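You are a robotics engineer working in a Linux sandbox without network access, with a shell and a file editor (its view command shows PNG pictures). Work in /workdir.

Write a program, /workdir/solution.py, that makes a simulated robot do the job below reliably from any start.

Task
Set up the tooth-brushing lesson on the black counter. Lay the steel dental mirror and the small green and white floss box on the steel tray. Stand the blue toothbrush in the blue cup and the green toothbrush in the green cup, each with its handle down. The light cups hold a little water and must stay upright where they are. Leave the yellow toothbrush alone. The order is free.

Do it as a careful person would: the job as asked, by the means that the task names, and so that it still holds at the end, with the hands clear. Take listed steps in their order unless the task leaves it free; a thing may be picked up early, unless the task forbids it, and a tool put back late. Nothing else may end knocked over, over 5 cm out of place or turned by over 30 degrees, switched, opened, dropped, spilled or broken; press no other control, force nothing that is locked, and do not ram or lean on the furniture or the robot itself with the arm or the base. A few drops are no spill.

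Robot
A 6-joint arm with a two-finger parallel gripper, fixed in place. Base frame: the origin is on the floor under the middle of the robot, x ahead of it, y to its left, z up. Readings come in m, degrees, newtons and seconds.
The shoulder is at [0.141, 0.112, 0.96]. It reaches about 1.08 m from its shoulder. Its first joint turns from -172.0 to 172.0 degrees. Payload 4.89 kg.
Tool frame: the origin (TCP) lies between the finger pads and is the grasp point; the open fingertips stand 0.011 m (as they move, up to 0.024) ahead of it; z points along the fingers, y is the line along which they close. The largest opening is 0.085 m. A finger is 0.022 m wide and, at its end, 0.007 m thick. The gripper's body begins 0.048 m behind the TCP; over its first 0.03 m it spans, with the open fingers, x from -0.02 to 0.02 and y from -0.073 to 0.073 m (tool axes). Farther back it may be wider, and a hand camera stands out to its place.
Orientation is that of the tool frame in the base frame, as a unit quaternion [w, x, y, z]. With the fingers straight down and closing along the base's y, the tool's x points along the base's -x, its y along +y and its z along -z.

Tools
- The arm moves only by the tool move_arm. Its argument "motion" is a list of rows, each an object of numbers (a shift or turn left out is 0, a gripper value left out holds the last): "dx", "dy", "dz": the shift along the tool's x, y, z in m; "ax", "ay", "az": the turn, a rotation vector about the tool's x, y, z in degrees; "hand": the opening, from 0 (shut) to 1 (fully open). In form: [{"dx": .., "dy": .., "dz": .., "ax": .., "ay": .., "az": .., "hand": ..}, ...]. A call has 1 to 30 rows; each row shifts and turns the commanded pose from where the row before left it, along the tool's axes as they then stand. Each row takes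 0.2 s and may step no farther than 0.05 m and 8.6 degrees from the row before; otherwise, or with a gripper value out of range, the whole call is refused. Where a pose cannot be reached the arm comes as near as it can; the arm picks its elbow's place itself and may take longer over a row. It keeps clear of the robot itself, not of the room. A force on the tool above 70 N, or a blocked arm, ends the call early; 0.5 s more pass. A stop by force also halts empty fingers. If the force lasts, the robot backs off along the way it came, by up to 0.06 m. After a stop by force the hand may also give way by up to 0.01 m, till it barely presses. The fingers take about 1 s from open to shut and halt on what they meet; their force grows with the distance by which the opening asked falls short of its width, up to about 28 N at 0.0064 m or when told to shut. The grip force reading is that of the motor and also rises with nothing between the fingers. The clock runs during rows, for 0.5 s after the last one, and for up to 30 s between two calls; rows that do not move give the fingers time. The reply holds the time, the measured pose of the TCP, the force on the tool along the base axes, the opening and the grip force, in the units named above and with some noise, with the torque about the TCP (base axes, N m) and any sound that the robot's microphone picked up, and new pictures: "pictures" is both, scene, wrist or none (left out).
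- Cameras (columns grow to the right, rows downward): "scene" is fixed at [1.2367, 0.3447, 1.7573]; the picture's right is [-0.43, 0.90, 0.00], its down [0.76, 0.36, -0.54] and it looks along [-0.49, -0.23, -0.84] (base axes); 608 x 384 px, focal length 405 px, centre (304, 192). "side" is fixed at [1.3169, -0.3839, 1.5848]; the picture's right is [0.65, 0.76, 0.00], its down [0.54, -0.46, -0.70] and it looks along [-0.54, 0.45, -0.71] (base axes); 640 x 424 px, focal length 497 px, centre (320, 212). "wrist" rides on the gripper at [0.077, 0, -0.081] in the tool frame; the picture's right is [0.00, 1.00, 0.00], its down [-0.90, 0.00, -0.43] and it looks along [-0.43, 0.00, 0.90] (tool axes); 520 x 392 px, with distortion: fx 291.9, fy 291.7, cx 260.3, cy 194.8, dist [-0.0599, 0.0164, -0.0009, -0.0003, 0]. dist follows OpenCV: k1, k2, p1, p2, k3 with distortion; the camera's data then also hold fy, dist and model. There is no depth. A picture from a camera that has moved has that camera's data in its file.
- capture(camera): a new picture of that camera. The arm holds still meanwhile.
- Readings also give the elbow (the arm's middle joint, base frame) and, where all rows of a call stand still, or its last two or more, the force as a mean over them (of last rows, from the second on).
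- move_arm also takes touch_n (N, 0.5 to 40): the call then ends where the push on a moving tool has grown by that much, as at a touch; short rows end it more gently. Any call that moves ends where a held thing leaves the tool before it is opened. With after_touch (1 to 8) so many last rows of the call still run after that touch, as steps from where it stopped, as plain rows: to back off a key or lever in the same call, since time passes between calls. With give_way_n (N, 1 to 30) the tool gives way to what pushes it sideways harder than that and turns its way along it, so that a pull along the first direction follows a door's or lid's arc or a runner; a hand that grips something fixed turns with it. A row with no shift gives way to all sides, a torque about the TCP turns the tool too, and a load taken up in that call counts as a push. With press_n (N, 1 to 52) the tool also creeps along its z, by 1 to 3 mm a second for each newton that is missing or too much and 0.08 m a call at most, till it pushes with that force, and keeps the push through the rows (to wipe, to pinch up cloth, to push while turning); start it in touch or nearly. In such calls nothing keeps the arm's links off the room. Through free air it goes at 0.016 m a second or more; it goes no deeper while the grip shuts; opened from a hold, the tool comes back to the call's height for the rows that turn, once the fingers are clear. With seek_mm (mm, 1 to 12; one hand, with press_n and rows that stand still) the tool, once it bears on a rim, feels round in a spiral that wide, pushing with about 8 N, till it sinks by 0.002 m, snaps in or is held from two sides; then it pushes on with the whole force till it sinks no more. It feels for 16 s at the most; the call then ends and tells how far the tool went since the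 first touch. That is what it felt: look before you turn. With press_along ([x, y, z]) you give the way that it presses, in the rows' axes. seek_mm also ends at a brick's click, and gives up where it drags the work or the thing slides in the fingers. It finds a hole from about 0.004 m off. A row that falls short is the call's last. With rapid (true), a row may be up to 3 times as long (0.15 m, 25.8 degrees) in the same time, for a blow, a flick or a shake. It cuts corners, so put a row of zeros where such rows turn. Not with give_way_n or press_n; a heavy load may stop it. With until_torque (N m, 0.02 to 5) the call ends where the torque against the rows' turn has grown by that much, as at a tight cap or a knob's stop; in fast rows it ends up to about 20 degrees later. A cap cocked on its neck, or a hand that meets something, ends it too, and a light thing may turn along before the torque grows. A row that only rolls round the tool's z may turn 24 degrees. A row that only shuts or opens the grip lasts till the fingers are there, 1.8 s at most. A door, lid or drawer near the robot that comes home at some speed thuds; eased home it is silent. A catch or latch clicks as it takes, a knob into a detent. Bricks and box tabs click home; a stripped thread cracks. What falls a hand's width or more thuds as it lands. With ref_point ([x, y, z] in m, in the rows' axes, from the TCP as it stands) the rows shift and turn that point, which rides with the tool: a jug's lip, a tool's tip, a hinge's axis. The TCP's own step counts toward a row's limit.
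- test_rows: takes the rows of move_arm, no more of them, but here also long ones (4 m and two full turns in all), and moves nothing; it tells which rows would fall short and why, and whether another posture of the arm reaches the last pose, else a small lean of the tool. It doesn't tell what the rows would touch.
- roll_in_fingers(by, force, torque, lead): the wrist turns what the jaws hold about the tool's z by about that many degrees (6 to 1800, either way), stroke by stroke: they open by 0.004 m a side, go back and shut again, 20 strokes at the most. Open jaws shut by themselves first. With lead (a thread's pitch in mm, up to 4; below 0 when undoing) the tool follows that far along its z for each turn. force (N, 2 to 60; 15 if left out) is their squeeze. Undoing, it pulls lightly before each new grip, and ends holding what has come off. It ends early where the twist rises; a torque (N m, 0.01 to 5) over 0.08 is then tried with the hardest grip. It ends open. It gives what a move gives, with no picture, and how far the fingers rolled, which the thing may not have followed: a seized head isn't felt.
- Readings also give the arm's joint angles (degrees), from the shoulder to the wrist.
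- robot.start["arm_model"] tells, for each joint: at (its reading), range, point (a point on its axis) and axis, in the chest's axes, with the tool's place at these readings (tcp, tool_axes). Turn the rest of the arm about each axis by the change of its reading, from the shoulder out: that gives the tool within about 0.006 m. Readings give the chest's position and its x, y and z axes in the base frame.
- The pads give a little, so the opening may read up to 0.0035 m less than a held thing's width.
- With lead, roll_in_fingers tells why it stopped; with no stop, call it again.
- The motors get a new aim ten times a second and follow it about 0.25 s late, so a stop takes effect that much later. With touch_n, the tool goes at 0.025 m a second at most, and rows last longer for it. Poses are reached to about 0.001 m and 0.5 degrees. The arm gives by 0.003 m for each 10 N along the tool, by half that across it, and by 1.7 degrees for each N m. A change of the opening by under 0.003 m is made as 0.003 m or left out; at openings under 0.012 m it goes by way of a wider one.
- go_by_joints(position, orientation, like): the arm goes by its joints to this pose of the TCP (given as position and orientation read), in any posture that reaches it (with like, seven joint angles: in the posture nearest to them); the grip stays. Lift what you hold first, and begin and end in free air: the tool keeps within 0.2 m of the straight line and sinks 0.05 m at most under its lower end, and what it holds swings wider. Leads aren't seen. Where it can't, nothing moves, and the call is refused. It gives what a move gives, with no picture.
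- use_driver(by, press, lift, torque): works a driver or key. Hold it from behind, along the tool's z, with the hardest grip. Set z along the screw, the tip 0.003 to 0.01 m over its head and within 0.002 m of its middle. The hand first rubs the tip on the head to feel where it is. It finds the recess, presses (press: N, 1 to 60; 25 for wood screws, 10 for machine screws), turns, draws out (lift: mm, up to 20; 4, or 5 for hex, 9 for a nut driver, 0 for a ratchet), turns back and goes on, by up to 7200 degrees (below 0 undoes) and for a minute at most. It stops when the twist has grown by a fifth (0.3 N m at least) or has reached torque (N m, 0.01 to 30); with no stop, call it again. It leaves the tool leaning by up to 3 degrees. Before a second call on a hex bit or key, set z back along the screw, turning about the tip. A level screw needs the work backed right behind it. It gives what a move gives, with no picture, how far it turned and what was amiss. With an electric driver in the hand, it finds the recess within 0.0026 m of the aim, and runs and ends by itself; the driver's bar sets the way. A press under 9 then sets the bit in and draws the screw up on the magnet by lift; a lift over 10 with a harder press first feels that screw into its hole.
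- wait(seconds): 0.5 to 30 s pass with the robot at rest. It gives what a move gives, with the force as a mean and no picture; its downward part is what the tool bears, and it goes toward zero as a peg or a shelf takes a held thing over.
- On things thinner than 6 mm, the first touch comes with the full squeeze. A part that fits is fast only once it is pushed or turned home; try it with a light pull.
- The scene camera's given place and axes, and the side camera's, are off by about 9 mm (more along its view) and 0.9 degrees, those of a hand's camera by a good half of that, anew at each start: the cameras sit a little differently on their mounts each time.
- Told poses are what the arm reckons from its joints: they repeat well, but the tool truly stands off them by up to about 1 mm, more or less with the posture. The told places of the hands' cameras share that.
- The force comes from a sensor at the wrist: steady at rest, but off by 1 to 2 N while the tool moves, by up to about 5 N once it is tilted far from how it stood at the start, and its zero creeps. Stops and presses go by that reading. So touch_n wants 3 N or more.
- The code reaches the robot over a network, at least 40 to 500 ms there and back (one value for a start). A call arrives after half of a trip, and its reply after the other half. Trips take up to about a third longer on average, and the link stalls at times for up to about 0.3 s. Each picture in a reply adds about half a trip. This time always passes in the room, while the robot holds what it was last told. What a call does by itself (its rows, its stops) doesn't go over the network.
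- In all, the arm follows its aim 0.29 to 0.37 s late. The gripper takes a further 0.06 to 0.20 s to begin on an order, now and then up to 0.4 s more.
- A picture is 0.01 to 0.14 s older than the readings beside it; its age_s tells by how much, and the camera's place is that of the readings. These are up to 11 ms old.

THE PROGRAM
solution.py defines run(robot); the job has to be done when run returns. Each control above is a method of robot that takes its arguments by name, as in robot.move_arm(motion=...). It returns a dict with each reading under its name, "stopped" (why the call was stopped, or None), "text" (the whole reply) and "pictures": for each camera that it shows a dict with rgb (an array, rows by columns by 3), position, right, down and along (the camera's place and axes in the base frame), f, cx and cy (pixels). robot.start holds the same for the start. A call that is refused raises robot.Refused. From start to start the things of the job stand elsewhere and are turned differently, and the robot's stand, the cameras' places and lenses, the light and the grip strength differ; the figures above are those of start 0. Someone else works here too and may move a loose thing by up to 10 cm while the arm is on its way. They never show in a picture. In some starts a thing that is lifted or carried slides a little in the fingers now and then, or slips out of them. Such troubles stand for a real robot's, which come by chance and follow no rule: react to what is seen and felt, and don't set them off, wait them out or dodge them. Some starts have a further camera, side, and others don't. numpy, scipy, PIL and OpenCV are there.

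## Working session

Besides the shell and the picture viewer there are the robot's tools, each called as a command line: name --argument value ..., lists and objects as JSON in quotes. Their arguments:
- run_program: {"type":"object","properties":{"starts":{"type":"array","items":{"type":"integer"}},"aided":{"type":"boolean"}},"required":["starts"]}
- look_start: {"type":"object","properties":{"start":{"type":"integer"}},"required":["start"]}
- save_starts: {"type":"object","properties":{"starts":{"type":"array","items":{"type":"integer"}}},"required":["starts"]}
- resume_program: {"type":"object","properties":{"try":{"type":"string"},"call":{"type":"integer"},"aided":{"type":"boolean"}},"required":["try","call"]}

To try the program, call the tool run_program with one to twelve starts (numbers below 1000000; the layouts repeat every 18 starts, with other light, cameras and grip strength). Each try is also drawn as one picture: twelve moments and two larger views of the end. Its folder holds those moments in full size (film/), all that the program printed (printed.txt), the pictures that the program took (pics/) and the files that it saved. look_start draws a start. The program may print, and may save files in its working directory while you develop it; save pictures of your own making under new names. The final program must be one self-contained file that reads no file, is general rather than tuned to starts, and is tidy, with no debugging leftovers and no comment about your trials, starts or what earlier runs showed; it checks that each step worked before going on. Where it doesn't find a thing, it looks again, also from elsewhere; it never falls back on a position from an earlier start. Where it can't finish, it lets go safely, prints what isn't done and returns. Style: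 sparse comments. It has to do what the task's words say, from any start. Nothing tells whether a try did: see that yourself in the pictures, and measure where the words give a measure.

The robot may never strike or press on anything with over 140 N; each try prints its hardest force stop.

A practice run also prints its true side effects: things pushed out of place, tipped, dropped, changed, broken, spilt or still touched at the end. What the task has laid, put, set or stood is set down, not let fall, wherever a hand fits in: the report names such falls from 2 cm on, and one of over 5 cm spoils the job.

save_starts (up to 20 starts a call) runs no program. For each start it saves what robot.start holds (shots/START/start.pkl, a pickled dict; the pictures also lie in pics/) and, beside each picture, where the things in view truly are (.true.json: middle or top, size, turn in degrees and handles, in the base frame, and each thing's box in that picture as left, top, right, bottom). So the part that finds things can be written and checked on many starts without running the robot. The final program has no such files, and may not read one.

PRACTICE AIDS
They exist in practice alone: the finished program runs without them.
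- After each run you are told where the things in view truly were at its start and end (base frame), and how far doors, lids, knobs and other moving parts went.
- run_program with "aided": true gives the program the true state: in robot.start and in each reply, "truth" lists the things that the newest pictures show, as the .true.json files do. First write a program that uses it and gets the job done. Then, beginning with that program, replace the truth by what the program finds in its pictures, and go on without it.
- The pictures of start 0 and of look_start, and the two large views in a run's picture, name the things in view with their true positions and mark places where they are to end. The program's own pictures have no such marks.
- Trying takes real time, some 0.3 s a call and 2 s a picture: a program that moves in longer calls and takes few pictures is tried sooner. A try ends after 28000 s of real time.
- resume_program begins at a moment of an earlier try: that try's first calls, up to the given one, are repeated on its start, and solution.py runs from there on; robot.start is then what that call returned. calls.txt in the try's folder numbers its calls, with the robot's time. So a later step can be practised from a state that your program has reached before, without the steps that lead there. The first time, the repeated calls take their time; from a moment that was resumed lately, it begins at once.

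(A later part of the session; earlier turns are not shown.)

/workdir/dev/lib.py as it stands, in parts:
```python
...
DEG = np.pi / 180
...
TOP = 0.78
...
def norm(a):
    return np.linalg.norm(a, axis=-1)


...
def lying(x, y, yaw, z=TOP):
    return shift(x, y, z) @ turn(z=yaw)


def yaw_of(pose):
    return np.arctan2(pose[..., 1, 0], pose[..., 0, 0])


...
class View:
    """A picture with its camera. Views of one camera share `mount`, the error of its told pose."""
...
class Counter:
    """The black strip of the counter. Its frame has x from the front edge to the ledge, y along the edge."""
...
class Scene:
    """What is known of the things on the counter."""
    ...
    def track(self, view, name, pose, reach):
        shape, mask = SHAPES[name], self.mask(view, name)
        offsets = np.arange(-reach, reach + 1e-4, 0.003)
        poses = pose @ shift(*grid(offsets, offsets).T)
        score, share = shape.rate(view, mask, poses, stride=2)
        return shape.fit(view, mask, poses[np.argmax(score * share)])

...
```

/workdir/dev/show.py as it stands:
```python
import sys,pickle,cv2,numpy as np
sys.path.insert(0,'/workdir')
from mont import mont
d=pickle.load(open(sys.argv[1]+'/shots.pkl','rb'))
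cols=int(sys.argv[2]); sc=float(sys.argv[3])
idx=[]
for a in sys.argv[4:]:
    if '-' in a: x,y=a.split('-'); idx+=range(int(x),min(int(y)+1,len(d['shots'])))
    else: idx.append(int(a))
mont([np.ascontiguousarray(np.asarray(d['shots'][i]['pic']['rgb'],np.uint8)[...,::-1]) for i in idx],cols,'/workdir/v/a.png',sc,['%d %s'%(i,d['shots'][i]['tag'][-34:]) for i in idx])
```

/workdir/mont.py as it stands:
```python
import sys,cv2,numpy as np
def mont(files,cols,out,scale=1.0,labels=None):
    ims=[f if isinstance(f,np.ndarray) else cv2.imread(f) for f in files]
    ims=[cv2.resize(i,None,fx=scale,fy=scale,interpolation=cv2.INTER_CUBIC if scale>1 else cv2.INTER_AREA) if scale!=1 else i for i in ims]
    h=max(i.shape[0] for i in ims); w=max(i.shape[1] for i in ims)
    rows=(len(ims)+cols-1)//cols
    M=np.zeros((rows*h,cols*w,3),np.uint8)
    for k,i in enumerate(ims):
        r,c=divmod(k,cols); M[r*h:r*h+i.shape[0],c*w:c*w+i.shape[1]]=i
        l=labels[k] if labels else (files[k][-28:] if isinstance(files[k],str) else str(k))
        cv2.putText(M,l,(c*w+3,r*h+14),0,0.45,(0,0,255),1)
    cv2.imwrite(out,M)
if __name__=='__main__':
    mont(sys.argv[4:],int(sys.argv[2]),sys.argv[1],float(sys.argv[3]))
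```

```bash
cd /workdir && for s in 1 2; do echo == $s; cut -c1-170 runs/007_start$s/log.txt | sed 's#/deliver:##'; done
```

```text
== 1
 43.5 pic 8 mirror/take:mirror/locate:mirror shown ['floss box', 'green cup', 'mirror', 'tray'] missed 
 46.5   call 19 mirror/take:mirror z 1.0039 open 0.0304 0.0 F [0.4, 0.1, -0.3]  
 48.7 pic 9 mirror/take:mirror shown ['mirror'] missed 
 51.8 pic 10 mirror/take:mirror/locate:mirror shown ['mirror', 'tray'] missed 
 54.0   call 24 mirror/take:mirror z 1.0037 open 0.0304 0.1 F [0.1, -0.1, -0.5]  
 56.2 pic 11 mirror/take:mirror shown ['mirror'] missed 
 59.3 pic 12 mirror/take:mirror/locate:mirror shown ['floss box', 'green cup', 'mirror', 'tray'] missed 
 61.6   call 29 mirror/take:mirror z 1.0039 open 0.0304 0.0 F [0.2, 0.0, -0.2]  
 63.8 pic 13 mirror/take:mirror shown ['mirror'] missed 
 66.9 pic 14 mirror/take:mirror/locate:mirror shown ['floss box', 'green cup', 'mirror', 'tray'] missed 
 69.2   call 34 mirror/take:mirror z 1.0042 open 0.0304 0.1 F [0.2, -0.1, -0.3]  
 71.3 pic 15 mirror/take:mirror shown ['mirror'] missed 
 71.3 TROUBLE mirror/take:mirror the mirror does not stay where it was seen
 74.5 pic 16 mirror/take:mirror/locate:mirror shown ['green cup', 'mirror', 'tray'] missed 
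 76.7   call 39 mirror/take:mirror z 1.004 open 0.0304 0.0 F [0.2, -0.1, -0.2]  
 78.9 pic 17 mirror/take:mirror shown ['mirror'] missed 
 82.0 pic 18 mirror/take:mirror/locate:mirror shown ['green cup', 'mirror', 'tray'] missed 
 84.2   call 44 mirror/take:mirror z 1.004 open 0.0304 0.0 F [0.1, 0.1, -0.8]  
 86.4 pic 19 mirror/take:mirror shown ['mirror'] missed 
 89.6 pic 20 mirror/take:mirror/locate:mirror shown ['mirror', 'tray'] missed 
 91.8   call 49 mirror/take:mirror z 1.0045 open 0.0304 0.1 F [0.3, 0.1, -0.2]  
 94.0 pic 21 mirror/take:mirror shown ['mirror'] missed 
 97.2 pic 22 mirror/take:mirror/locate:mirror shown ['floss box', 'green cup', 'mirror', 'tray'] missed 
 99.4   call 54 mirror/take:mirror z 1.0039 open 0.0304 0.0 F [0.2, 0.2, -0.6]  
101.6 pic 23 mirror/take:mirror shown ['mirror'] missed 
101.6 TROUBLE mirror/take:mirror the mirror does not stay where it was seen
104.7 pic 24 mirror/take:mirror/locate:mirror shown ['green cup', 'mirror', 'tray'] missed 
107.0   call 59 mirror/take:mirror z 1.0042 open 0.0304 0.0 F [0.1, 0.2, -0.9]  
109.2 pic 25 mirror/take:mirror shown ['mirror'] missed 
112.3 pic 26 mirror/take:mirror/locate:mirror shown ['floss box', 'green cup', 'mirror', 'tray'] missed 
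114.5   call 64 mirror/take:mirror z 1.0036 open 0.0304 0.1 F [0.3, 0.0, -0.5]  
116.7 pic 27 mirror/take:mirror shown ['mirror'] missed 
124.0   call 69 mirror/take:mirror z 0.8033 open 0.0304 0.0 F [0.2, 0.3, 0.1] stopped in row 6: the force on the tool changed by as much a 
127.7   call 71 mirror/take:mirror z 0.8043 open 0.0088 34.2 F [0.2, 0.1, -0.3]  
133.4 pic 29 mirror/lay:tray/locate:tray shown ['tray'] missed 
136.7 pic 30 mirror/lay:tray shown ['tray'] missed 
142.1   call 79 mirror/lay:tray z 0.8113 open 0.0088 33.7 F [0.1, 0.1, 0.3] stopped in row 8: the force on the tool changed by as much a 
143.7   call 80 mirror/lay:tray/let_go z 0.8113 open 0.0221 0.2 F [0.1, 0.1, -0.1]  
148.6 pic 31 mirror/locate:tray shown ['tray'] missed 
153.4 pic 32 floss box/take:floss box/locate:floss box shown ['blue cup', 'floss box', 'tray'] missed 
156.4   call 86 floss box/take:floss box z 1.0079 open 0.072 0.0 F [0.3, 0.0, -0.1]  
158.7 pic 33 floss box/take:floss box shown ['floss box'] missed 
168.1   call 92 floss box/take:floss box z 0.8054 open 0.046 31.3 F [1.3, -0.4, 2.1]  
174.2 pic 35 floss box/lay:tray/locate:tray shown ['blue cup', 'tray', 'yellow brush'] missed 
177.6 pic 36 floss box/lay:tray shown ['tray'] missed 
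183.0   call 100 floss box/lay:tray z 0.8093 open 0.046 30.8 F [0.3, -0.2, 0.6] stopped in row 9: the force on the tool changed by as much a 
186.6   call 102 floss box/lay:tray/let_go z 0.8093 open 0.064 0.1 F [0.1, -0.3, 0.1]  
191.5 pic 37 floss box/locate:tray shown ['blue cup', 'tray'] missed 
196.3 pic 38 green brush/take:green brush/locate:green brush shown ['green brush', 'green cup'] missed 
199.5   call 108 green brush/take:green brush z 1.0062 open 0.03 0.1 F [0.7, 0.4, -0.5]  
201.7 pic 39 green brush/take:green brush shown ['green brush', 'green cup'] missed 
209.0   call 113 green brush/take:green brush z 0.8047 open 0.03 0.0 F [1.0, 0.3, 0.9] stopped in row 6: the force on the tool changed by as much a 
212.8   call 115 green brush/take:green brush z 0.8059 open 0.012 33.5 F [1.0, 0.1, 0.6]  
221.9   call 118 green brush/stand:green brush z 0.9205 open 0.0 26.8 F [0.4, -1.1, 4.4] stopped in row 25: the held thing left the tool; the command 
223.9 TROUBLE green brush/stand:green brush the arm was held up on its way
== 2
 42.0 pic 8 mirror/take:mirror/locate:mirror shown ['floss box', 'mirror', 'tray'] missed 
 44.8   call 19 mirror/take:mirror z 1.0038 open 0.0301 0.1 F [0.6, 0.4, 0.5]  
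 46.9 pic 9 mirror/take:mirror shown ['floss box', 'mirror'] missed 
 53.5   call 24 mirror/take:mirror z 0.8038 open 0.0301 0.2 F [0.7, -0.3, 0.6] stopped in row 6: the force on the tool changed by as much a 
 57.0   call 26 mirror/take:mirror z 0.8048 open 0.0088 25.4 F [0.5, -0.5, 0.3]  
 63.0 pic 11 mirror/lay:tray/locate:tray shown ['green brush', 'tray'] missed 
 65.9 pic 12 mirror/lay:tray shown ['tray'] missed 
 71.0   call 34 mirror/lay:tray z 0.8088 open 0.0088 25.8 F [0.2, 0.9, 0.5] stopped in row 9: the force on the tool changed by as much a 
 72.6   call 35 mirror/lay:tray/let_go z 0.8088 open 0.0221 0.1 F [0.3, 0.9, 0.6]  
 77.3 pic 13 mirror/locate:tray shown ['green brush', 'tray'] missed 
 81.2 pic 14 floss box/take:floss box/locate:floss box shown ['floss box', 'tray'] missed 
 84.0   call 41 floss box/take:floss box z 1.0082 open 0.0715 0.0 F [1.1, 0.2, 0.7]  
 86.0 pic 15 floss box/take:floss box shown ['floss box'] missed 
 94.5   call 47 floss box/take:floss box z 0.8046 open 0.0 21.0 F [0.8, -0.7, 0.4]  
 96.8   call 48 floss box/take:floss box z 0.8046 open 0.0723 0.0 F [1.1, -0.7, 0.5]  
 99.1 TROUBLE floss box/take:floss box the fingers did not close on the floss box
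101.2 pic 16 floss box/take:floss box/locate:floss box shown ['floss box', 'tray'] missed 
103.2   call 52 floss box/take:floss box z 1.0091 open 0.0723 0.0 F [0.2, 0.2, -0.8]  
105.5 pic 17 floss box/take:floss box shown ['floss box'] missed 
114.4   call 58 floss box/take:floss box z 0.8051 open 0.0467 25.0 F [0.5, 0.1, 0.6]  
123.8 pic 19 floss box/lay:tray/locate:tray shown ['green cup', 'tray'] missed 
127.0 pic 20 floss box/lay:tray shown ['tray'] missed 
131.7   call 66 floss box/lay:tray z 0.8216 open 0.0467 25.3 F [0.5, 0.0, 0.9] stopped in row 6: the force on the tool changed by as much a 
133.8 TROUBLE floss box/lay:tray the floss box met something on its way down
```

```bash
cd /workdir && python3 dev/show.py runs/007_start2 4 0.75 14-20 && cp v/a.png v/b.png && python3 dev/show.py runs/007_start1 4 0.75 8 9 10 11 28 30 39 40 && python3 mont.py v/a.png 1 1 v/b.png v/a.png
```

```text
(no output)
```

View /workdir/v/a.png

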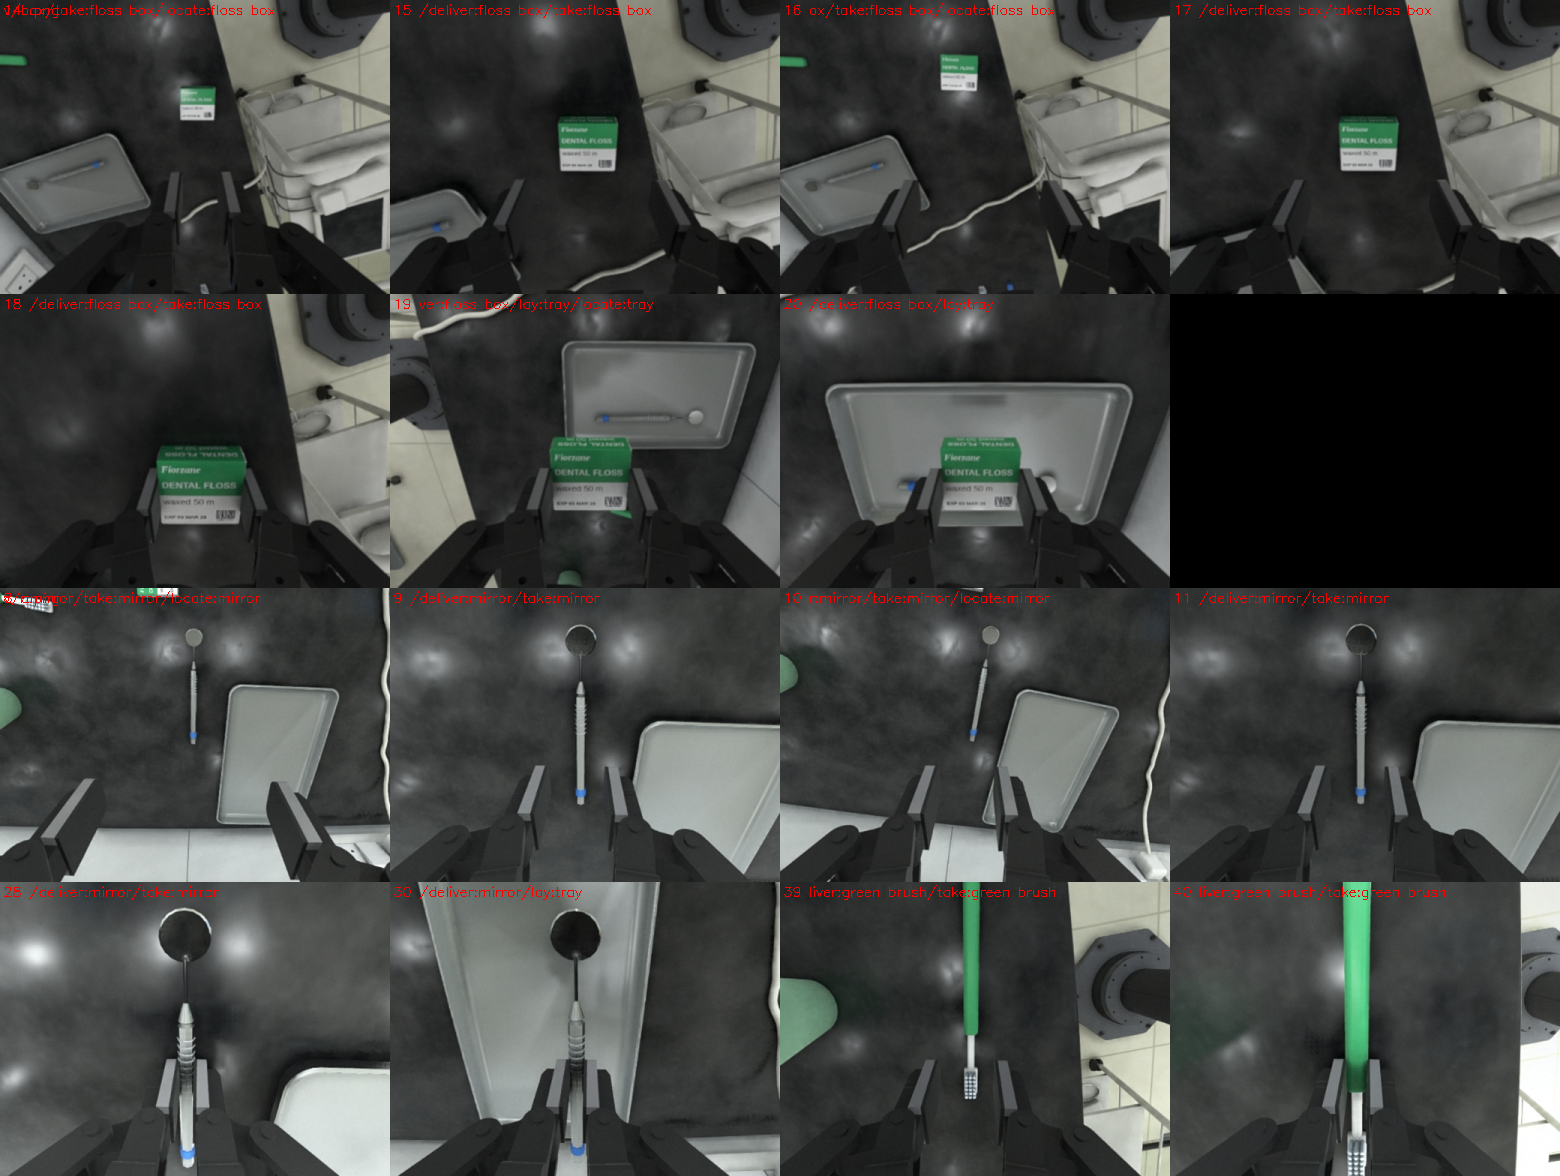

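```bash
cd /workdir; for s in 3 4 5 6 7 8; do echo == $s; grep -v "open 0.03\|open 0.07\|let_go z" runs/007_start$s/log.txt | sed 's#/deliver:##; s#take:[a-z ]*/#take/#; s#the force on the tool changed.*##; s#missed $##; s#stopped in##' | cut -c1-150 | grep -v "pic.*take:mirror shown\|pic.*locate:mirror" ; done
```

```text
== 3
 53.1   call 26 mirror/take:mirror z 0.8045 open 0.0089 29.5 F [0.1, 0.5, 0.0]  
 61.8 pic 11 mirror/lay:tray/locate:tray shown ['blue cup', 'green cup', 'tray'] 
 64.2 pic 12 mirror/lay:tray shown ['tray'] 
 68.4   call 34 mirror/lay:tray z 0.8113 open 0.0089 29.9 F [0.3, -0.1, 0.6]  row 8: 
 74.1 pic 13 mirror/locate:tray shown ['blue cup', 'green cup', 'tray'] 
 82.8 pic 14 floss box/take/locate:floss box shown ['floss box'] 
 86.9 pic 15 floss box/take:floss box shown ['floss box'] 
 94.6   call 48 floss box/take:floss box z 0.8064 open 0.0467 28.8 F [0.4, 0.2, 0.6]  
103.2 pic 17 floss box/lay:tray/locate:tray shown ['green brush', 'tray'] 
105.7 pic 18 floss box/lay:tray shown ['tray'] 
110.0   call 56 floss box/lay:tray z 0.8103 open 0.0467 28.8 F [0.7, 0.3, 1.0]  row 8: 
117.0 pic 19 floss box/locate:tray shown ['tray'] 
120.0 pic 20 green brush/take/locate:green brush shown ['green brush', 'tray'] 
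121.8   call 64 green brush/take:green brush z 1.005 open 0.0297 0.1 F [0.1, 0.4, 0.4]  
123.8 pic 21 green brush/take:green brush shown ['green brush'] 
129.7   call 69 green brush/take:green brush z 0.8045 open 0.0297 0.0 F [0.7, -0.3, 0.8]  row 6: 
132.7   call 71 green brush/take:green brush z 0.8057 open 0.0119 29.7 F [0.4, 0.1, 1.1]  
138.8 pic 23 green brush/stand:green brush shown ['blue cup', 'green cup'] 
142.3 pic 24 green brush/stand:green brush shown [] 
147.0   call 79 green brush/stand:green brush z 0.9131 open 0.0119 29.4 F [-2.3, 0.9, 7.6]  row 7: 
147.0 pic 25 green brush/stand:green brush shown ['blue brush', 'blue cup', 'tray', 'yellow brush'] 
153.5 pic 26 green brush/locate:green cup shown ['green cup', 'tray'] 
158.6 pic 27 blue brush/take/locate:blue brush shown ['blue brush', 'yellow brush'] 
162.2 pic 28 blue brush/take:blue brush shown ['blue brush', 'yellow brush'] 
170.8   call 94 blue brush/take:blue brush z 0.8067 open 0.0119 29.9 F [0.1, 0.4, 0.3]  
177.7 pic 30 blue brush/stand:blue brush shown ['blue cup', 'green cup', 'yellow brush'] 
181.1 pic 31 blue brush/stand:blue brush shown ['green cup', 'tray'] 
185.8 pic 32 blue brush/stand:blue brush shown ['blue cup', 'green cup'] 
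192.7 pic 33 blue brush/locate:blue cup shown ['blue cup', 'green cup'] 
== 4
 52.3   call 26 mirror/take:mirror z 0.8065 open 0.0087 30.7 F [-0.3, -0.5, 0.3]  
 59.2 pic 11 mirror/lay:tray/locate:tray shown ['blue cup', 'tray'] 
 61.9 pic 12 mirror/lay:tray shown ['tray'] 
 66.5   call 34 mirror/lay:tray z 0.8106 open 0.0087 30.9 F [-0.3, -1.1, 0.9]  row 8: 
 72.5 pic 13 mirror/locate:tray shown ['green brush', 'tray'] 
 79.0 pic 14 floss box/take/locate:floss box shown ['floss box', 'tray'] 
 83.4 pic 15 floss box/take:floss box shown ['floss box'] 
 91.2   call 47 floss box/take:floss box z 0.8047 open 0.0 17.8 F [-0.3, -0.9, 0.1]  
 95.4 TROUBLE floss box/take:floss box the fingers did not close on the floss box
 97.5 pic 16 floss box/take/locate:floss box shown ['blue cup', 'floss box', 'tray'] 
101.3 pic 17 floss box/take:floss box shown ['floss box'] 
109.4   call 58 floss box/take:floss box z 0.8055 open 0.0467 29.2 F [-1.3, -0.6, 1.1]  
115.7 pic 19 floss box/lay:tray/locate:tray shown ['green cup', 'tray'] 
118.7 pic 20 floss box/lay:tray shown ['tray'] 
123.5   call 66 floss box/lay:tray z 0.8096 open 0.0467 29.3 F [-0.3, -0.7, -0.1]  row 9: 
131.1 pic 21 floss box/locate:tray shown ['green cup', 'tray'] 
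134.6 pic 22 green brush/take/locate:green brush shown ['green cup', 'laptop', 'tray'] 
138.8 pic 23 green brush/take/locate:green brush shown ['green cup', 'laptop', 'tray'] 
145.2 pic 24 green brush/take/locate:green brush shown ['green cup', 'laptop'] 
147.2   call 78 green brush/take/locate:green brush/survey z 1.1427 open 0.0851 0.2 F [-0.1, -0.2, -0.2]  
185.7 pic 33 green brush/take/locate:green brush shown ['green cup', 'laptop'] 
189.8 pic 34 green brush/take/locate:green brush shown ['green cup', 'laptop', 'tray'] 
196.2 pic 35 green brush/take/locate:green brush shown ['green brush', 'green cup', 'laptop', 'tray'] 
202.8 pic 36 green brush/take:green brush shown ['green brush', 'green cup'] 
212.2   call 108 green brush/take:green brush z 0.8076 open 0.012 31.2 F [-0.4, 0.0, -0.8]  
214.6 TROUBLE green brush/lay there is no free way
== 5
 53.6 TROUBLE mirror/take:mirror the mirror does not stay where it was seen
 73.6 TROUBLE mirror/take:mirror the mirror does not stay where it was seen
 93.6 TROUBLE mirror/take:mirror the mirror does not stay where it was seen
 97.0 pic 32 floss box/take/locate:floss box shown ['floss box', 'green brush'] missed {'mirror'}
100.6 pic 33 floss box/take:floss box shown ['floss box', 'green brush'] missed {'mirror'}
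107.5   call 85 floss box/take:floss box z 0.8052 open 0.0473 22.7 F [0.5, 1.1, 0.5]  
112.0 pic 35 floss box/lay:tray/locate:tray shown ['green brush', 'green cup', 'tray'] missed {'mirror'}
114.4 pic 36 floss box/lay:tray shown ['tray'] missed {'mirror'}
118.3   call 93 floss box/lay:tray z 0.8092 open 0.0473 22.3 F [0.5, 0.3, 1.3]  row 8: 
124.9 pic 37 floss box/locate:tray shown ['green cup', 'tray'] missed {'mirror'}
128.2 pic 38 green brush/take/locate:green brush shown ['green brush', 'laptop'] missed {'mirror'}
131.8 pic 39 green brush/take:green brush shown ['green brush'] missed {'mirror'}
139.7   call 108 green brush/take:green brush z 0.8062 open 0.012 22.8 F [1.3, 0.2, 0.0]  
147.8 pic 41 green brush/stand:green brush shown ['green cup', 'laptop'] missed {'mirror'}
150.9 pic 42 green brush/stand:green brush shown [] missed {'mirror'}
154.5   call 116 green brush/stand:green brush z 0.9222 open 0.0061 21.9 F [1.5, -1.7, 3.3]  row 3: 
154.5 pic 43 green brush/stand:green brush shown [] missed {'mirror'}
160.4 pic 44 green brush/locate:green cup shown ['green cup'] missed {'mirror'}
165.6 pic 45 blue brush/take/locate:blue brush shown ['blue brush', 'blue cup', 'yellow brush'] missed {'mirror'}
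172.8 pic 46 blue brush/take:blue brush shown ['blue brush', 'yellow brush'] missed {'mirror'}
181.0   call 131 blue brush/take:blue brush z 0.8059 open 0.012 22.9 F [0.9, 0.0, -0.1]  
189.1 pic 48 blue brush/stand:blue brush shown ['blue cup', 'yellow brush'] missed {'mirror'}
192.4 pic 49 blue brush/stand:blue brush shown [] missed {'mirror'}
197.2 pic 50 blue brush/stand:blue brush shown [] missed {'mirror'}
203.2 pic 51 blue brush/locate:blue cup shown ['blue cup', 'yellow brush'] missed {'mirror'}
== 6
 52.2   call 26 mirror/take:mirror z 0.8041 open 0.0088 36.8 F [0.2, -1.1, 0.1]  
 57.4 pic 11 mirror/lay:tray/locate:tray shown ['blue cup', 'green cup', 'tray'] 
 59.9 pic 12 mirror/lay:tray shown ['tray'] 
 64.5   call 34 mirror/lay:tray z 0.8081 open 0.0088 37.1 F [-0.3, -0.3, 0.8]  row 8: 
 70.3 pic 13 mirror/locate:tray shown ['blue cup', 'tray'] 
 74.2 pic 14 floss box/take/locate:floss box shown ['floss box', 'tray'] 
 78.3 pic 15 floss box/take:floss box shown ['floss box'] 
 86.1   call 47 floss box/take:floss box z 0.806 open 0.0436 31.8 F [-1.7, 0.6, 4.9]  {'heard': 'crack'}
 91.1 pic 17 floss box/lay:tray/locate:tray shown ['tray', 'yellow brush'] 
 93.7 pic 18 floss box/lay:tray shown ['tray'] 
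 98.3   call 55 floss box/lay:tray z 0.8098 open 0.0436 31.9 F [-0.6, -0.2, 0.7]  row 9: 
105.6 pic 19 floss box/locate:tray shown ['blue cup', 'tray', 'yellow brush'] 
111.4 pic 20 green brush/take/locate:green brush shown ['green brush', 'green cup', 'laptop'] 
115.8 pic 21 green brush/take:green brush shown ['green brush'] 
121.7 TROUBLE green brush/take:green brush the fingers met something on the way to the green brush
124.2 pic 22 green brush/take/locate:green brush shown ['green brush', 'green cup'] 
127.9 pic 23 green brush/take:green brush shown ['green brush'] 
137.0   call 78 green brush/take:green brush z 0.8063 open 0.012 36.6 F [-0.1, -0.2, 0.5]  
143.3 pic 25 green brush/stand:green brush shown ['green cup'] 
146.7 pic 26 green brush/stand:green brush shown ['blue cup'] 
151.7 pic 27 green brush/stand:green brush shown [] 
158.2 pic 28 green brush/locate:green cup shown ['green cup'] 
162.8 pic 29 blue brush/take/locate:blue brush shown ['blue brush', 'blue cup', 'tray', 'yellow brush'] 
166.3 pic 30 blue brush/take:blue brush shown ['blue brush'] 
175.4   call 101 blue brush/take:blue brush z 0.8055 open 0.012 36.9 F [-0.4, -0.3, 0.0]  
183.1 pic 32 blue brush/stand:blue brush shown ['blue cup'] missed {'yellow brush'}
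186.7 pic 33 blue brush/stand:blue brush shown [] missed {'yellow brush'}
191.6 pic 34 blue brush/stand:blue brush shown ['yellow brush'] 
199.7 pic 35 blue brush/locate:blue cup shown ['blue cup', 'tray'] 
== 7
 55.6   call 26 mirror/take:mirror z 0.804 open 0.0088 40.0 F [0.4, -0.3, 0.6]  
 61.3 pic 11 mirror/lay:tray/locate:tray shown ['floss box', 'green brush', 'tray'] 
 64.0 pic 12 mirror/lay:tray shown ['tray'] 
 68.9   call 34 mirror/lay:tray z 0.8078 open 0.0088 40.1 F [0.2, -0.4, 0.6]  row 9: 
 75.0 pic 13 mirror/locate:tray shown ['floss box', 'green cup', 'tray'] 
 79.3 pic 14 floss box/take/locate:floss box shown ['floss box', 'green cup', 'tray'] 
 83.7 pic 15 floss box/take:floss box shown ['floss box', 'tray'] 
 92.0   call 47 floss box/take:floss box z 0.8055 open 0.0416 35.2 F [-0.7, -0.9, 3.8]  {'heard': 'crack'}
 97.2 pic 17 floss box/lay:tray/locate:tray shown ['tray'] 
100.0 pic 18 floss box/lay:tray shown ['tray'] 
104.6   call 55 floss box/lay:tray z 0.8096 open 0.0416 34.3 F [0.2, 0.1, 1.1]  row 8: 
112.4 pic 19 floss box/locate:tray shown ['blue brush', 'tray'] 
117.5 pic 20 green brush/take/locate:green brush shown ['green brush', 'green cup', 'laptop'] 
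122.1 pic 21 green brush/take:green brush shown ['green brush'] 
131.8   call 70 green brush/take:green brush z 0.8036 open 0.0 29.5 F [0.7, -0.2, 0.5]  
135.6 TROUBLE green brush/take:green brush the fingers did not close on the green brush
137.9 pic 22 green brush/take/locate:green brush shown ['green brush', 'green cup', 'laptop'] 
142.1 pic 23 green brush/take:green brush shown ['green brush', 'green cup'] 
152.0   call 82 green brush/take:green brush z 0.804 open 0.012 40.1 F [0.0, 0.2, 0.5]  
158.2 pic 25 green brush/stand:green brush shown ['green cup', 'laptop'] 
161.8 pic 26 green brush/stand:green brush shown [] 
167.1 pic 27 green brush/stand:green brush shown [] 
174.8 pic 28 green brush/locate:green cup shown ['green cup'] 
178.4 pic 29 blue brush/take/locate:blue brush shown ['blue brush', 'green cup', 'tray', 'yellow brush'] 
180.3   call 98 blue brush/take:blue brush z 1.0037 open 0.0296 0.1 F [0.3, -0.1, 0.1]  
182.2 pic 30 blue brush/take:blue brush shown ['blue brush'] 
191.8   call 105 blue brush/take:blue brush z 0.8053 open 0.012 39.8 F [-0.6, -0.4, 0.6]  
198.4 pic 32 blue brush/stand:blue brush shown ['blue cup', 'yellow brush'] 
202.2 pic 33 blue brush/stand:blue brush shown [] 
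207.5 pic 34 blue brush/stand:blue brush shown [] 
214.6 pic 35 blue brush/locate:blue cup shown ['blue cup', 'yellow brush'] 
== 8
 39.3   call 19 mirror/take:mirror z 1.0032 open 0.0295 0.0 F [0.1, 0.6, -0.1]  
 46.4   call 24 mirror/take:mirror z 0.8048 open 0.0295 0.1 F [0.1, 0.5, 1.0]  row 5: 
 49.3   call 26 mirror/take:mirror z 0.8057 open 0.0086 30.4 F [-0.2, 0.2, 0.3]  
 55.1 pic 11 mirror/lay:tray/locate:tray shown ['floss box', 'tray'] 
 57.2 pic 12 mirror/lay:tray shown ['tray'] 
 61.1   call 34 mirror/lay:tray z 0.8126 open 0.0086 30.0 F [-0.1, -0.4, 1.1]  row 8: 
 66.5 pic 13 mirror/locate:tray shown ['green cup', 'tray'] 
 69.8 pic 14 floss box/take/locate:floss box shown ['blue cup', 'floss box', 'green brush'] 
 73.8 pic 15 floss box/take:floss box shown ['floss box'] missed {'tray'}
 81.4   call 47 floss box/take:floss box z 0.8082 open 0.0468 28.0 F [-0.8, 0.0, 3.9]  
 86.5 pic 17 floss box/lay:tray/locate:tray shown ['green cup', 'tray'] 
 88.9 pic 18 floss box/lay:tray shown ['tray'] 
 92.3   call 55 floss box/lay:tray z 0.8276 open 0.0468 27.8 F [0.0, 0.1, 1.8]  row 5: 
 94.1 TROUBLE floss box/lay:tray the floss box met something on its way down
```

```bash
cd /workdir && cat > dev/show.py <<'E'
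import sys,pickle,cv2,numpy as np
sys.path.insert(0,'/workdir')
from mont import mont
cols=int(sys.argv[1]); sc=float(sys.argv[2])
ims=[];lab=[]
for a in sys.argv[3:]:
    if '_' in a: d=pickle.load(open('/workdir/runs/'+a+'/shots.pkl','rb')); nm=a.split('start')[1]; continue
    idx=range(int(a.split('-')[0]),min(int(a.split('-')[-1])+1,len(d['shots'])))
    for i in idx:
        ims.append(np.ascontiguousarray(np.asarray(d['shots'][i]['pic']['rgb'],np.uint8)[...,::-1])); lab.append('%s:%d %s'%(nm,i,d['shots'][i]['tag'][-20:]))
mont(ims,cols,'/workdir/v/a.png',sc,lab)
E
python3 dev/show.py 4 0.7 007_start3 22-25 007_start5 40 41 43 44 47-50 007_start8 16-18
```

```text
(no output)
```

View /workdir/v/a.png

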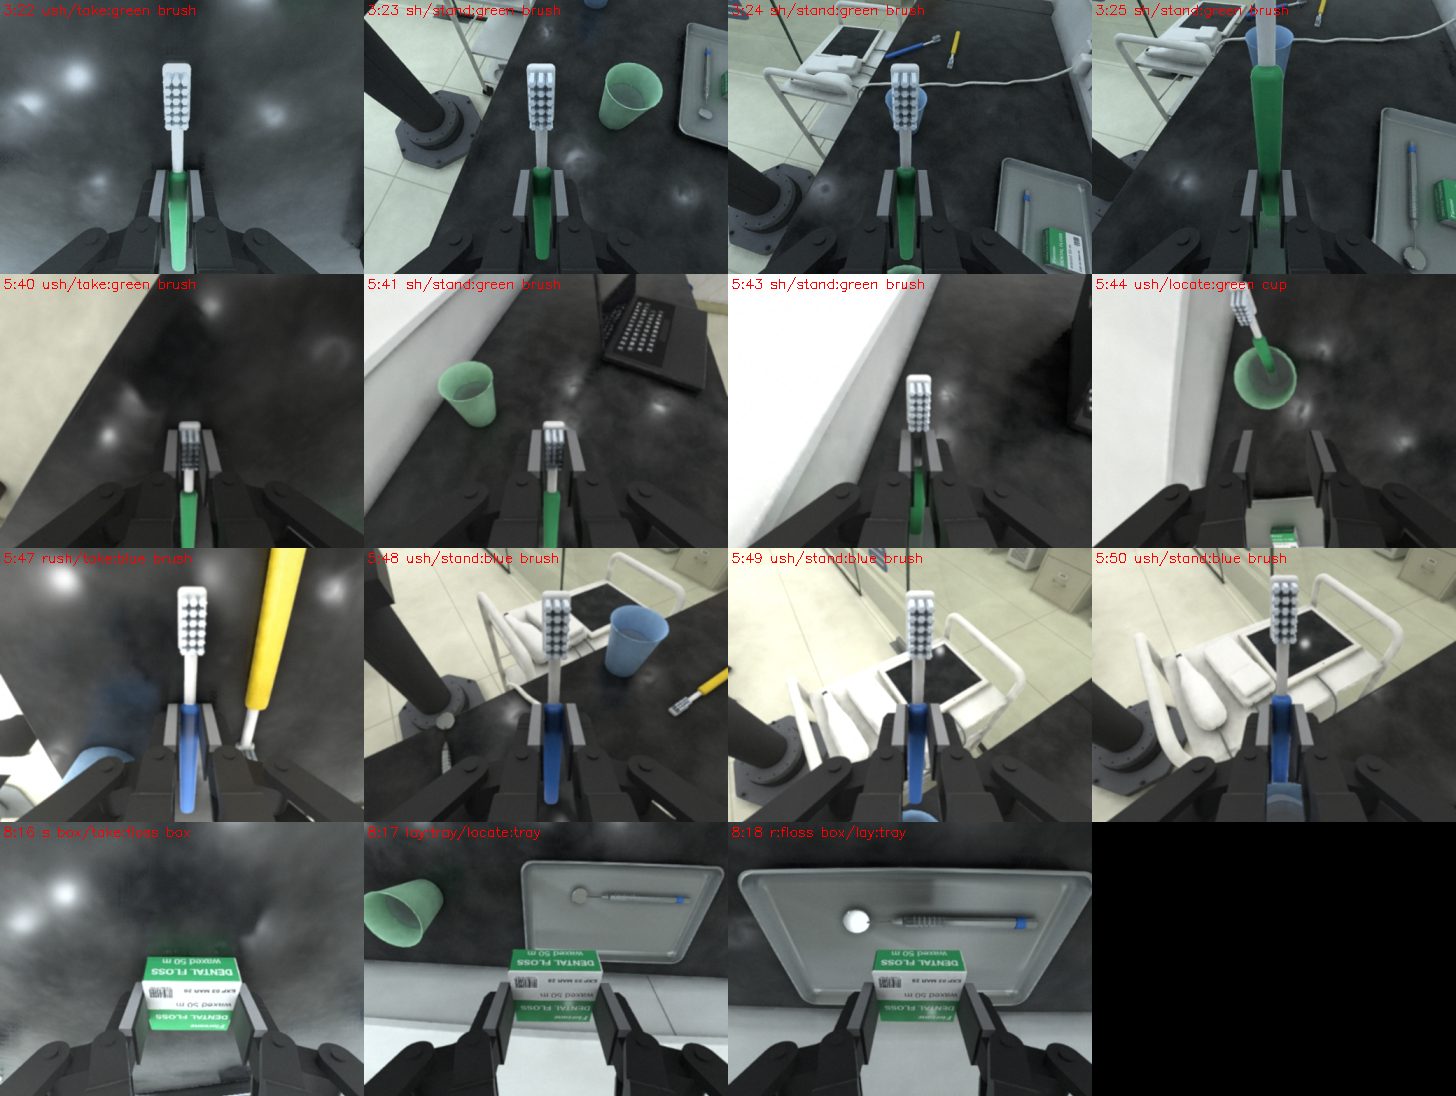

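```bash
cd /workdir && python3 - <<'E'
import pickle
d=pickle.load(open('runs/007_start3/shots.pkl','rb'))
print(d['shots'][24]['truth'])
E
cat dev/data.py
```

```text
[{'name': 'dental mirror', 'centre': [0.915, -0.028, 0.788], 'size': [0.16, 0.022, 0.009], 'yaw': -95.0, 'tilt': 0, 'foot_top_z': [0.784, 0.793]}, {'name': 'steel instrument tray', 'centre': [0.944, -0.027, 0.789], 'size': [0.25, 0.15, 0.018], 'yaw': -94.0, 'tilt': 0, 'foot_top_z': [0.78, 0.798]}, {'name': 'floss box', 'centre': [0.965, -0.029, 0.793], 'size': [0.048, 0.045, 0.018], 'yaw': 86.0, 'tilt': 0, 'foot_top_z': [0.784, 0.802]}, {'name': 'toothbrush', 'centre': [0.641, 0.402, 0.787], 'size': [0.18, 0.012, 0.015], 'yaw': 47.0, 'tilt': 0, 'foot_top_z': [0.78, 0.795]}, {'name': 'rinse cup', 'centre': [0.694, 0.133, 0.82], 'size': [0.071, 0.068, 0.08], 'yaw': -164.0, 'tilt': 0, 'foot_top_z': [0.78, 0.86]}, {'name': 'toothbrush', 'centre': [0.751, -0.07, 0.971], 'size': [0.18, 0.012, 0.015], 'yaw': 105.0, 'tilt': 72, 'foot_top_z': [0.884, 1.059]}, {'name': 'rinse cup', 'centre': [0.768, -0.135, 0.82], 'size': [0.071, 0.068, 0.08], 'yaw': 18.0, 'tilt': 0, 'foot_top_z': [0.78, 0.86]}, {'name': 'first upper drawer', 'centre': [0.722, -0.128, 0.595], 'handles': [[0.569, -0.128, 0.637]], 'moves': 'slides', 'axis': [-1.0, 0.0, 0.0], 'now': 0.0, 'shut_open': [0.0, 0.3]}]
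import pickle,glob,json,re,numpy as np
def truth_of(n):
    n%=18; seen={}
    for f in glob.glob(f'shots/{n}/pics/*.true.json'):
        for t in json.load(open(f))['things']: seen[(t['name'],tuple(t['centre']))]=t
    L=list(seen.values()); out={}
    along=lambda t:(t['centre'][0]*.707+t['centre'][1]*.707) if n==2 else t['centre'][1]
    for name,keys in (('toothbrush',['green brush','blue brush','yellow brush']),('rinse cup',['green cup','blue cup']),('dental mirror',['mirror']),('floss box',['floss box']),('steel instrument tray',['tray'])):
        for k,t in zip(keys,sorted([t for t in L if t['name']==name],key=along)): out[k]=np.array([t['centre'][0],t['centre'][1],np.radians(t['yaw'])])
    return out
def surveys():
    for f in sorted(glob.glob('runs/00[45]_start*/shots.pkl'),key=lambda f:int(re.search(r'start(\d+)',f)[1])):
        n=int(re.search(r'start(\d+)',f)[1]); yield n,pickle.load(open(f,'rb')),truth_of(n)
```

```bash
cd /workdir && cat > dev/hist.py <<'E'
import sys,pickle,numpy as np
sys.path.insert(0,'/workdir/dev')
from lib import *
KIND={'mirror':'dental mirror','floss box':'floss box','tray':'steel instrument tray'}
def kind(n): return KIND.get(n,'toothbrush' if 'brush' in n else 'rinse cup')
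d=pickle.load(open('/workdir/runs/'+sys.argv[1]+'/shots.pkl','rb'))
for i in range(int(sys.argv[2]),min(int(sys.argv[3])+1,len(d['shots']))):
    s=d['shots'][i]; print(i,'%.0f'%s['t'],s['tag'][-32:],'tcp',s['tool'][:3,3].round(3))
    if s['load']:
        p=s['tool']@s['load'][1]; print('    load believed',p[:3,3].round(3),'yaw %.0f tilt %.0f'%(yaw_of(p)/DEG,np.arcsin(p[2,0])/DEG))
    for t in s['truth'] or []:
        if any(k in t['name'] for k in sys.argv[4:]):
            c=np.array(t['centre']); b=[(norm(p[:2,3]-c[:2]),n,p) for n,p in s['poses'].items() if kind(n)==t['name']]
            b=min(b,key=lambda x:x[0]) if b else None
            print('      ',t['name'],t['centre'],t['yaw'],t['tilt'],('| %s err %s'%(b[1],((b[2][:2,3]-c[:2])*1000).round())) if b and b[0]<0.12 else '')
E
python3 dev/hist.py 007_start3 22 26 tooth cup | grep -v "0.641\|0.694"; python3 dev/hist.py 007_start5 39 51 tooth cup | grep -v "0.713, 0.52"
```

```text
22 133 ver:green brush/take:green brush tcp [ 0.841 -0.265  0.806]
    load believed [ 0.862 -0.274  0.785] yaw 157 tilt 0
       toothbrush [0.862, -0.273, 0.788] 157.0 0 | green brush err [-0. -1.]
       rinse cup [0.768, -0.135, 0.82] 18.0 0 | green cup err [-1. -1.]
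23 139 er:green brush/stand:green brush tcp [ 0.699 -0.308  0.954]
    load believed [ 0.698 -0.304  0.923] yaw 105 tilt 56
       toothbrush [0.698, -0.301, 0.922] 105.0 59 
       rinse cup [0.768, -0.135, 0.82] 18.0 0 | green cup err [-1. -1.]
24 142 er:green brush/stand:green brush tcp [ 0.754 -0.082  1.001]
    load believed [ 0.751 -0.072  0.972] yaw 105 tilt 68
       toothbrush [0.751, -0.07, 0.971] 105.0 72 
       rinse cup [0.768, -0.135, 0.82] 18.0 0 | green cup err [ 0. -0.]
25 147 er:green brush/stand:green brush tcp [ 0.764 -0.118  0.913]
    load believed [ 0.761 -0.107  0.884] yaw 105 tilt 68
       toothbrush [0.757, -0.093, 0.946] 108.0 80 
       rinse cup [0.769, -0.137, 0.819] 18.0 0 | green cup err [-1.  2.]
26 154 ver:green brush/locate:green cup tcp [ 0.768 -0.134  0.999]
       toothbrush [0.718, 0.015, 0.786] 113.0 90 
       rinse cup [0.769, -0.137, 0.82] 18.0 0 | green cup err [-1.  2.]
39 132 ver:green brush/take:green brush tcp [ 0.625 -0.222  0.874]
       toothbrush [0.674, 0.464, 0.787] 89.0 0 | blue brush err [-0. -0.]
       rinse cup [0.614, 0.43, 0.82] 93.0 0 | blue cup err [-0.  0.]
       toothbrush [0.645, -0.246, 0.787] 130.0 0 | green brush err [ 1. -0.]
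       rinse cup [0.98, -0.242, 0.82] -53.0 0 | green cup err [ 1. -2.]
40 140 ver:green brush/take:green brush tcp [ 0.632 -0.228  0.806]
    load believed [ 0.647 -0.245  0.785] yaw 130 tilt 0
       toothbrush [0.674, 0.464, 0.787] 89.0 0 | blue brush err [-0. -0.]
       rinse cup [0.614, 0.43, 0.82] 93.0 0 | blue cup err [-0.  0.]
       toothbrush [0.683, -0.287, 0.788] 130.0 0 | green brush err [-36.  42.]
       rinse cup [0.98, -0.242, 0.82] -53.0 0 | green cup err [ 1. -2.]
41 148 er:green brush/stand:green brush tcp [ 0.836 -0.125  0.955]
    load believed [ 0.839 -0.136  0.925] yaw -74 tilt 68
       toothbrush [0.674, 0.464, 0.787] 89.0 0 | blue brush err [-0. -0.]
       rinse cup [0.614, 0.43, 0.82] 93.0 0 | blue cup err [-0.  0.]
       toothbrush [0.833, -0.112, 0.876] -75.0 67 
       rinse cup [0.98, -0.242, 0.82] -53.0 0 | green cup err [ 1. -2.]
42 151 er:green brush/stand:green brush tcp [ 0.994 -0.295  1.   ]
    load believed [ 0.997 -0.306  0.97 ] yaw -74 tilt 68
       toothbrush [0.674, 0.464, 0.787] 89.0 0 | blue brush err [-0. -0.]
       rinse cup [0.614, 0.43, 0.82] 93.0 0 | blue cup err [-0.  0.]
       toothbrush [0.991, -0.282, 0.921] -75.0 67 
       rinse cup [0.98, -0.242, 0.82] -53.0 0 | green cup err [ 0. -1.]
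43 154 er:green brush/stand:green brush tcp [ 0.986 -0.264  0.922]
    load believed [ 0.988 -0.275  0.893] yaw -75 tilt 68
       toothbrush [0.674, 0.464, 0.787] 89.0 0 | blue brush err [-0. -0.]
       rinse cup [0.614, 0.43, 0.82] 93.0 0 | blue cup err [-0.  0.]
       toothbrush [0.985, -0.261, 0.869] -75.0 66 
       rinse cup [0.98, -0.24, 0.82] -53.0 0 | green cup err [ 0. -3.]
44 160 ver:green brush/locate:green cup tcp [ 0.936 -0.232  0.995]
       toothbrush [0.674, 0.464, 0.787] 89.0 0 | blue brush err [-0. -0.]
       rinse cup [0.614, 0.43, 0.82] 93.0 0 | blue cup err [-0.  0.]
       toothbrush [0.985, -0.265, 0.866] -76.0 60 
       rinse cup [0.98, -0.24, 0.82] -53.0 0 | green cup err [ 0. -3.]
45 166 ake:blue brush/locate:blue brush tcp [0.673 0.462 1.006]
       toothbrush [0.674, 0.464, 0.787] 89.0 0 | blue brush err [-0. -0.]
       rinse cup [0.614, 0.43, 0.82] 93.0 0 | blue cup err [-0.  0.]
       toothbrush [0.985, -0.265, 0.866] -76.0 60 
       rinse cup [0.98, -0.24, 0.82] -53.0 0 | green cup err [-2. -1.]
46 173 liver:blue brush/take:blue brush tcp [0.672 0.496 0.877]
       toothbrush [0.674, 0.464, 0.787] 89.0 0 | blue brush err [-1. -0.]
       rinse cup [0.614, 0.43, 0.82] 93.0 0 | blue cup err [-2. -0.]
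       toothbrush [0.985, -0.265, 0.866] -76.0 60 
       rinse cup [0.98, -0.24, 0.82] -53.0 0 | green cup err [-2. -1.]
47 181 liver:blue brush/take:blue brush tcp [0.676 0.485 0.806]
    load believed [0.675 0.463 0.784] yaw 89 tilt -0
       toothbrush [0.675, 0.464, 0.788] 89.0 0 | blue brush err [ 0. -1.]
       rinse cup [0.614, 0.43, 0.82] 93.0 0 | blue cup err [-2. -0.]
       toothbrush [0.985, -0.265, 0.866] -76.0 60 
       rinse cup [0.98, -0.24, 0.82] -53.0 0 | green cup err [-2. -1.]
48 189 iver:blue brush/stand:blue brush tcp [0.706 0.247 0.92 ]
    load believed [0.696 0.253 0.891] yaw 149 tilt 67
       toothbrush [0.696, 0.253, 0.891] 150.0 71 
       rinse cup [0.614, 0.43, 0.82] 93.0 0 | blue cup err [-2. -0.]
       toothbrush [0.985, -0.265, 0.866] -76.0 60 
       rinse cup [0.98, -0.24, 0.82] -53.0 0 | green cup err [-2. -1.]
49 192 iver:blue brush/stand:blue brush tcp [0.566 0.46  1.001]
    load believed [0.556 0.466 0.972] yaw 149 tilt 68
       toothbrush [0.556, 0.466, 0.971] 149.0 71 | blue brush err [119.  -3.]
       rinse cup [0.614, 0.43, 0.82] 93.0 0 | blue cup err [-1.  2.]
       toothbrush [0.985, -0.265, 0.866] -76.0 60 
       rinse cup [0.98, -0.24, 0.82] -53.0 0 | green cup err [-2. -1.]
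50 197 iver:blue brush/stand:blue brush tcp [0.603 0.439 0.899]
    load believed [0.593 0.445 0.87 ] yaw 150 tilt 68
       toothbrush [0.591, 0.446, 0.875] 149.0 68 | blue brush err [84. 17.]
       rinse cup [0.643, 0.417, 0.82] 98.0 0 | blue cup err [-30.  15.]
       toothbrush [0.985, -0.265, 0.866] -76.0 60 
       rinse cup [0.98, -0.24, 0.82] -53.0 0 | green cup err [-2. -1.]
51 203 liver:blue brush/locate:blue cup tcp [0.613 0.433 1.   ]
       toothbrush [0.52, 0.605, 0.006] -50.0 90 
       rinse cup [0.643, 0.417, 0.82] 98.0 0 | blue cup err [-30.  15.]
       toothbrush [0.985, -0.265, 0.866] -76.0 60 
       rinse cup [0.98, -0.24, 0.82] -53.0 0 | green cup err [-2. -1.]
```

```bash
cd /workdir && cat > dev/t_err.py <<'E'
import sys,pickle,glob,numpy as np
sys.path.insert(0,'/workdir/dev')
from lib import *
KIND={'mirror':'dental mirror','floss box':'floss box','tray':'steel instrument tray'}
def kind(n): return KIND.get(n,'toothbrush' if 'brush' in n else 'rinse cup')
def load(run):
    d=pickle.load(open('/workdir/runs/'+run+'/shots.pkl','rb'))
    c=Counter.__new__(Counter); c.angle,c.front,c.depth=d['counter']; d['c']=c
    return d
def setup(d,i):
    s=d['shots'][i]; sc=Scene(d['c'],s['mount'].copy()); sc.poses=dict(s['poses']); sc.placed=dict(s['placed'])
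    return s,sc,View(s['pic'],sc.mount,s['tool'],s['opening'])
def true(s,name,near):
    L=[t for t in s['truth'] or [] if t['name']==kind(name)]
    if not L: return None
    t=min(L,key=lambda t:norm(np.array(t['centre'])-near))
    return t if norm(np.array(t['centre'])-near)<0.13 else None
def err(p,t):
    e=(p[:3,3]-t['centre'])@p[:3,:3]
    return '(%3.0f %3.0f %4.1f)'%(e[0]*1e3,e[1]*1e3,((yaw_of(p)/DEG-t['yaw']+180)%360-180))
if __name__=='__main__':
  for run in sorted(glob.glob('/workdir/runs/00[67]_*')):
    run=run.split('/')[-1]; d=load(run); out=[]
    for i,s in enumerate(d['shots']):
        if 'take:mirror' in s['tag'] and len(out)<5:
            s,sc,v=setup(d,i); t=true(s,'mirror',sc.poses['mirror'][:3,3])
            p0=lying(*t['centre'][:2],t['yaw']*DEG,TOP+0.004)
            p,score,share=sc.track(v,'mirror',p0,0.003)
            out.append('%d %s %.2f/%.2f'%(i,err(p,t),score,share))
    print(run,' '.join(out))
E
python3 dev/t_err.py; python3 dev/show.py 3 1 007_start5 8 9 007_start3 9 007_start6 9 007_start7 9 007_start8 9
```

```text
006_start9 8 (  0   1 -0.2) 0.98/1.00 9 (  1   1 -0.4) 1.00/1.00 10 (  2   1 -0.4) 0.94/0.44
007_start1 8 ( -2   1  0.4) 0.97/1.00 9 ( -2   0  0.0) 0.57/1.00 10 ( -1   1  0.5) 0.98/1.00 11 ( -3   1  0.7) 0.61/1.00 12 ( -1   1  0.4) 0.85/1.00
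007_start2 8 (  1   1  0.0) 0.99/1.00 9 (  1   2 -0.2) 0.98/1.00 10 (  1   3  1.6) 0.84/0.31
007_start3 8 (  1   2 -0.5) 0.98/1.00 9 ( -3   1 -0.2) 0.94/1.00 10 ( -7   1 -1.3) 0.44/0.32
007_start4 8 (  0  -2  0.2) 0.99/1.00 9 (  0  -3  0.2) 0.67/1.00 10 ( -1  -3 -0.4) 0.67/0.17
007_start5 8 ( -1  -1  0.4) 0.87/1.00 9 ( -4  -1  0.5) 0.49/1.00 10 ( -1  -1  0.4) 0.85/1.00 11 ( -3  -2  0.2) 0.53/1.00 12 ( -1  -1  0.2) 0.87/1.00
007_start6 8 (  0  -0 -0.2) 0.91/1.00 9 ( -2  -0  0.4) 0.81/1.00 10 ( -4  -1 -0.2) 0.45/0.32
007_start7 8 (  0   0 -0.4) 0.95/1.00 9 (  1   0 -0.5) 1.00/1.00 10 (  2  -1 -1.1) 0.91/0.44
007_start8 8 (  2   1  0.2) 0.99/1.00 9 (  3   1 -0.2) 0.96/1.00 10 (  3   1  0.7) 0.88/0.44
```

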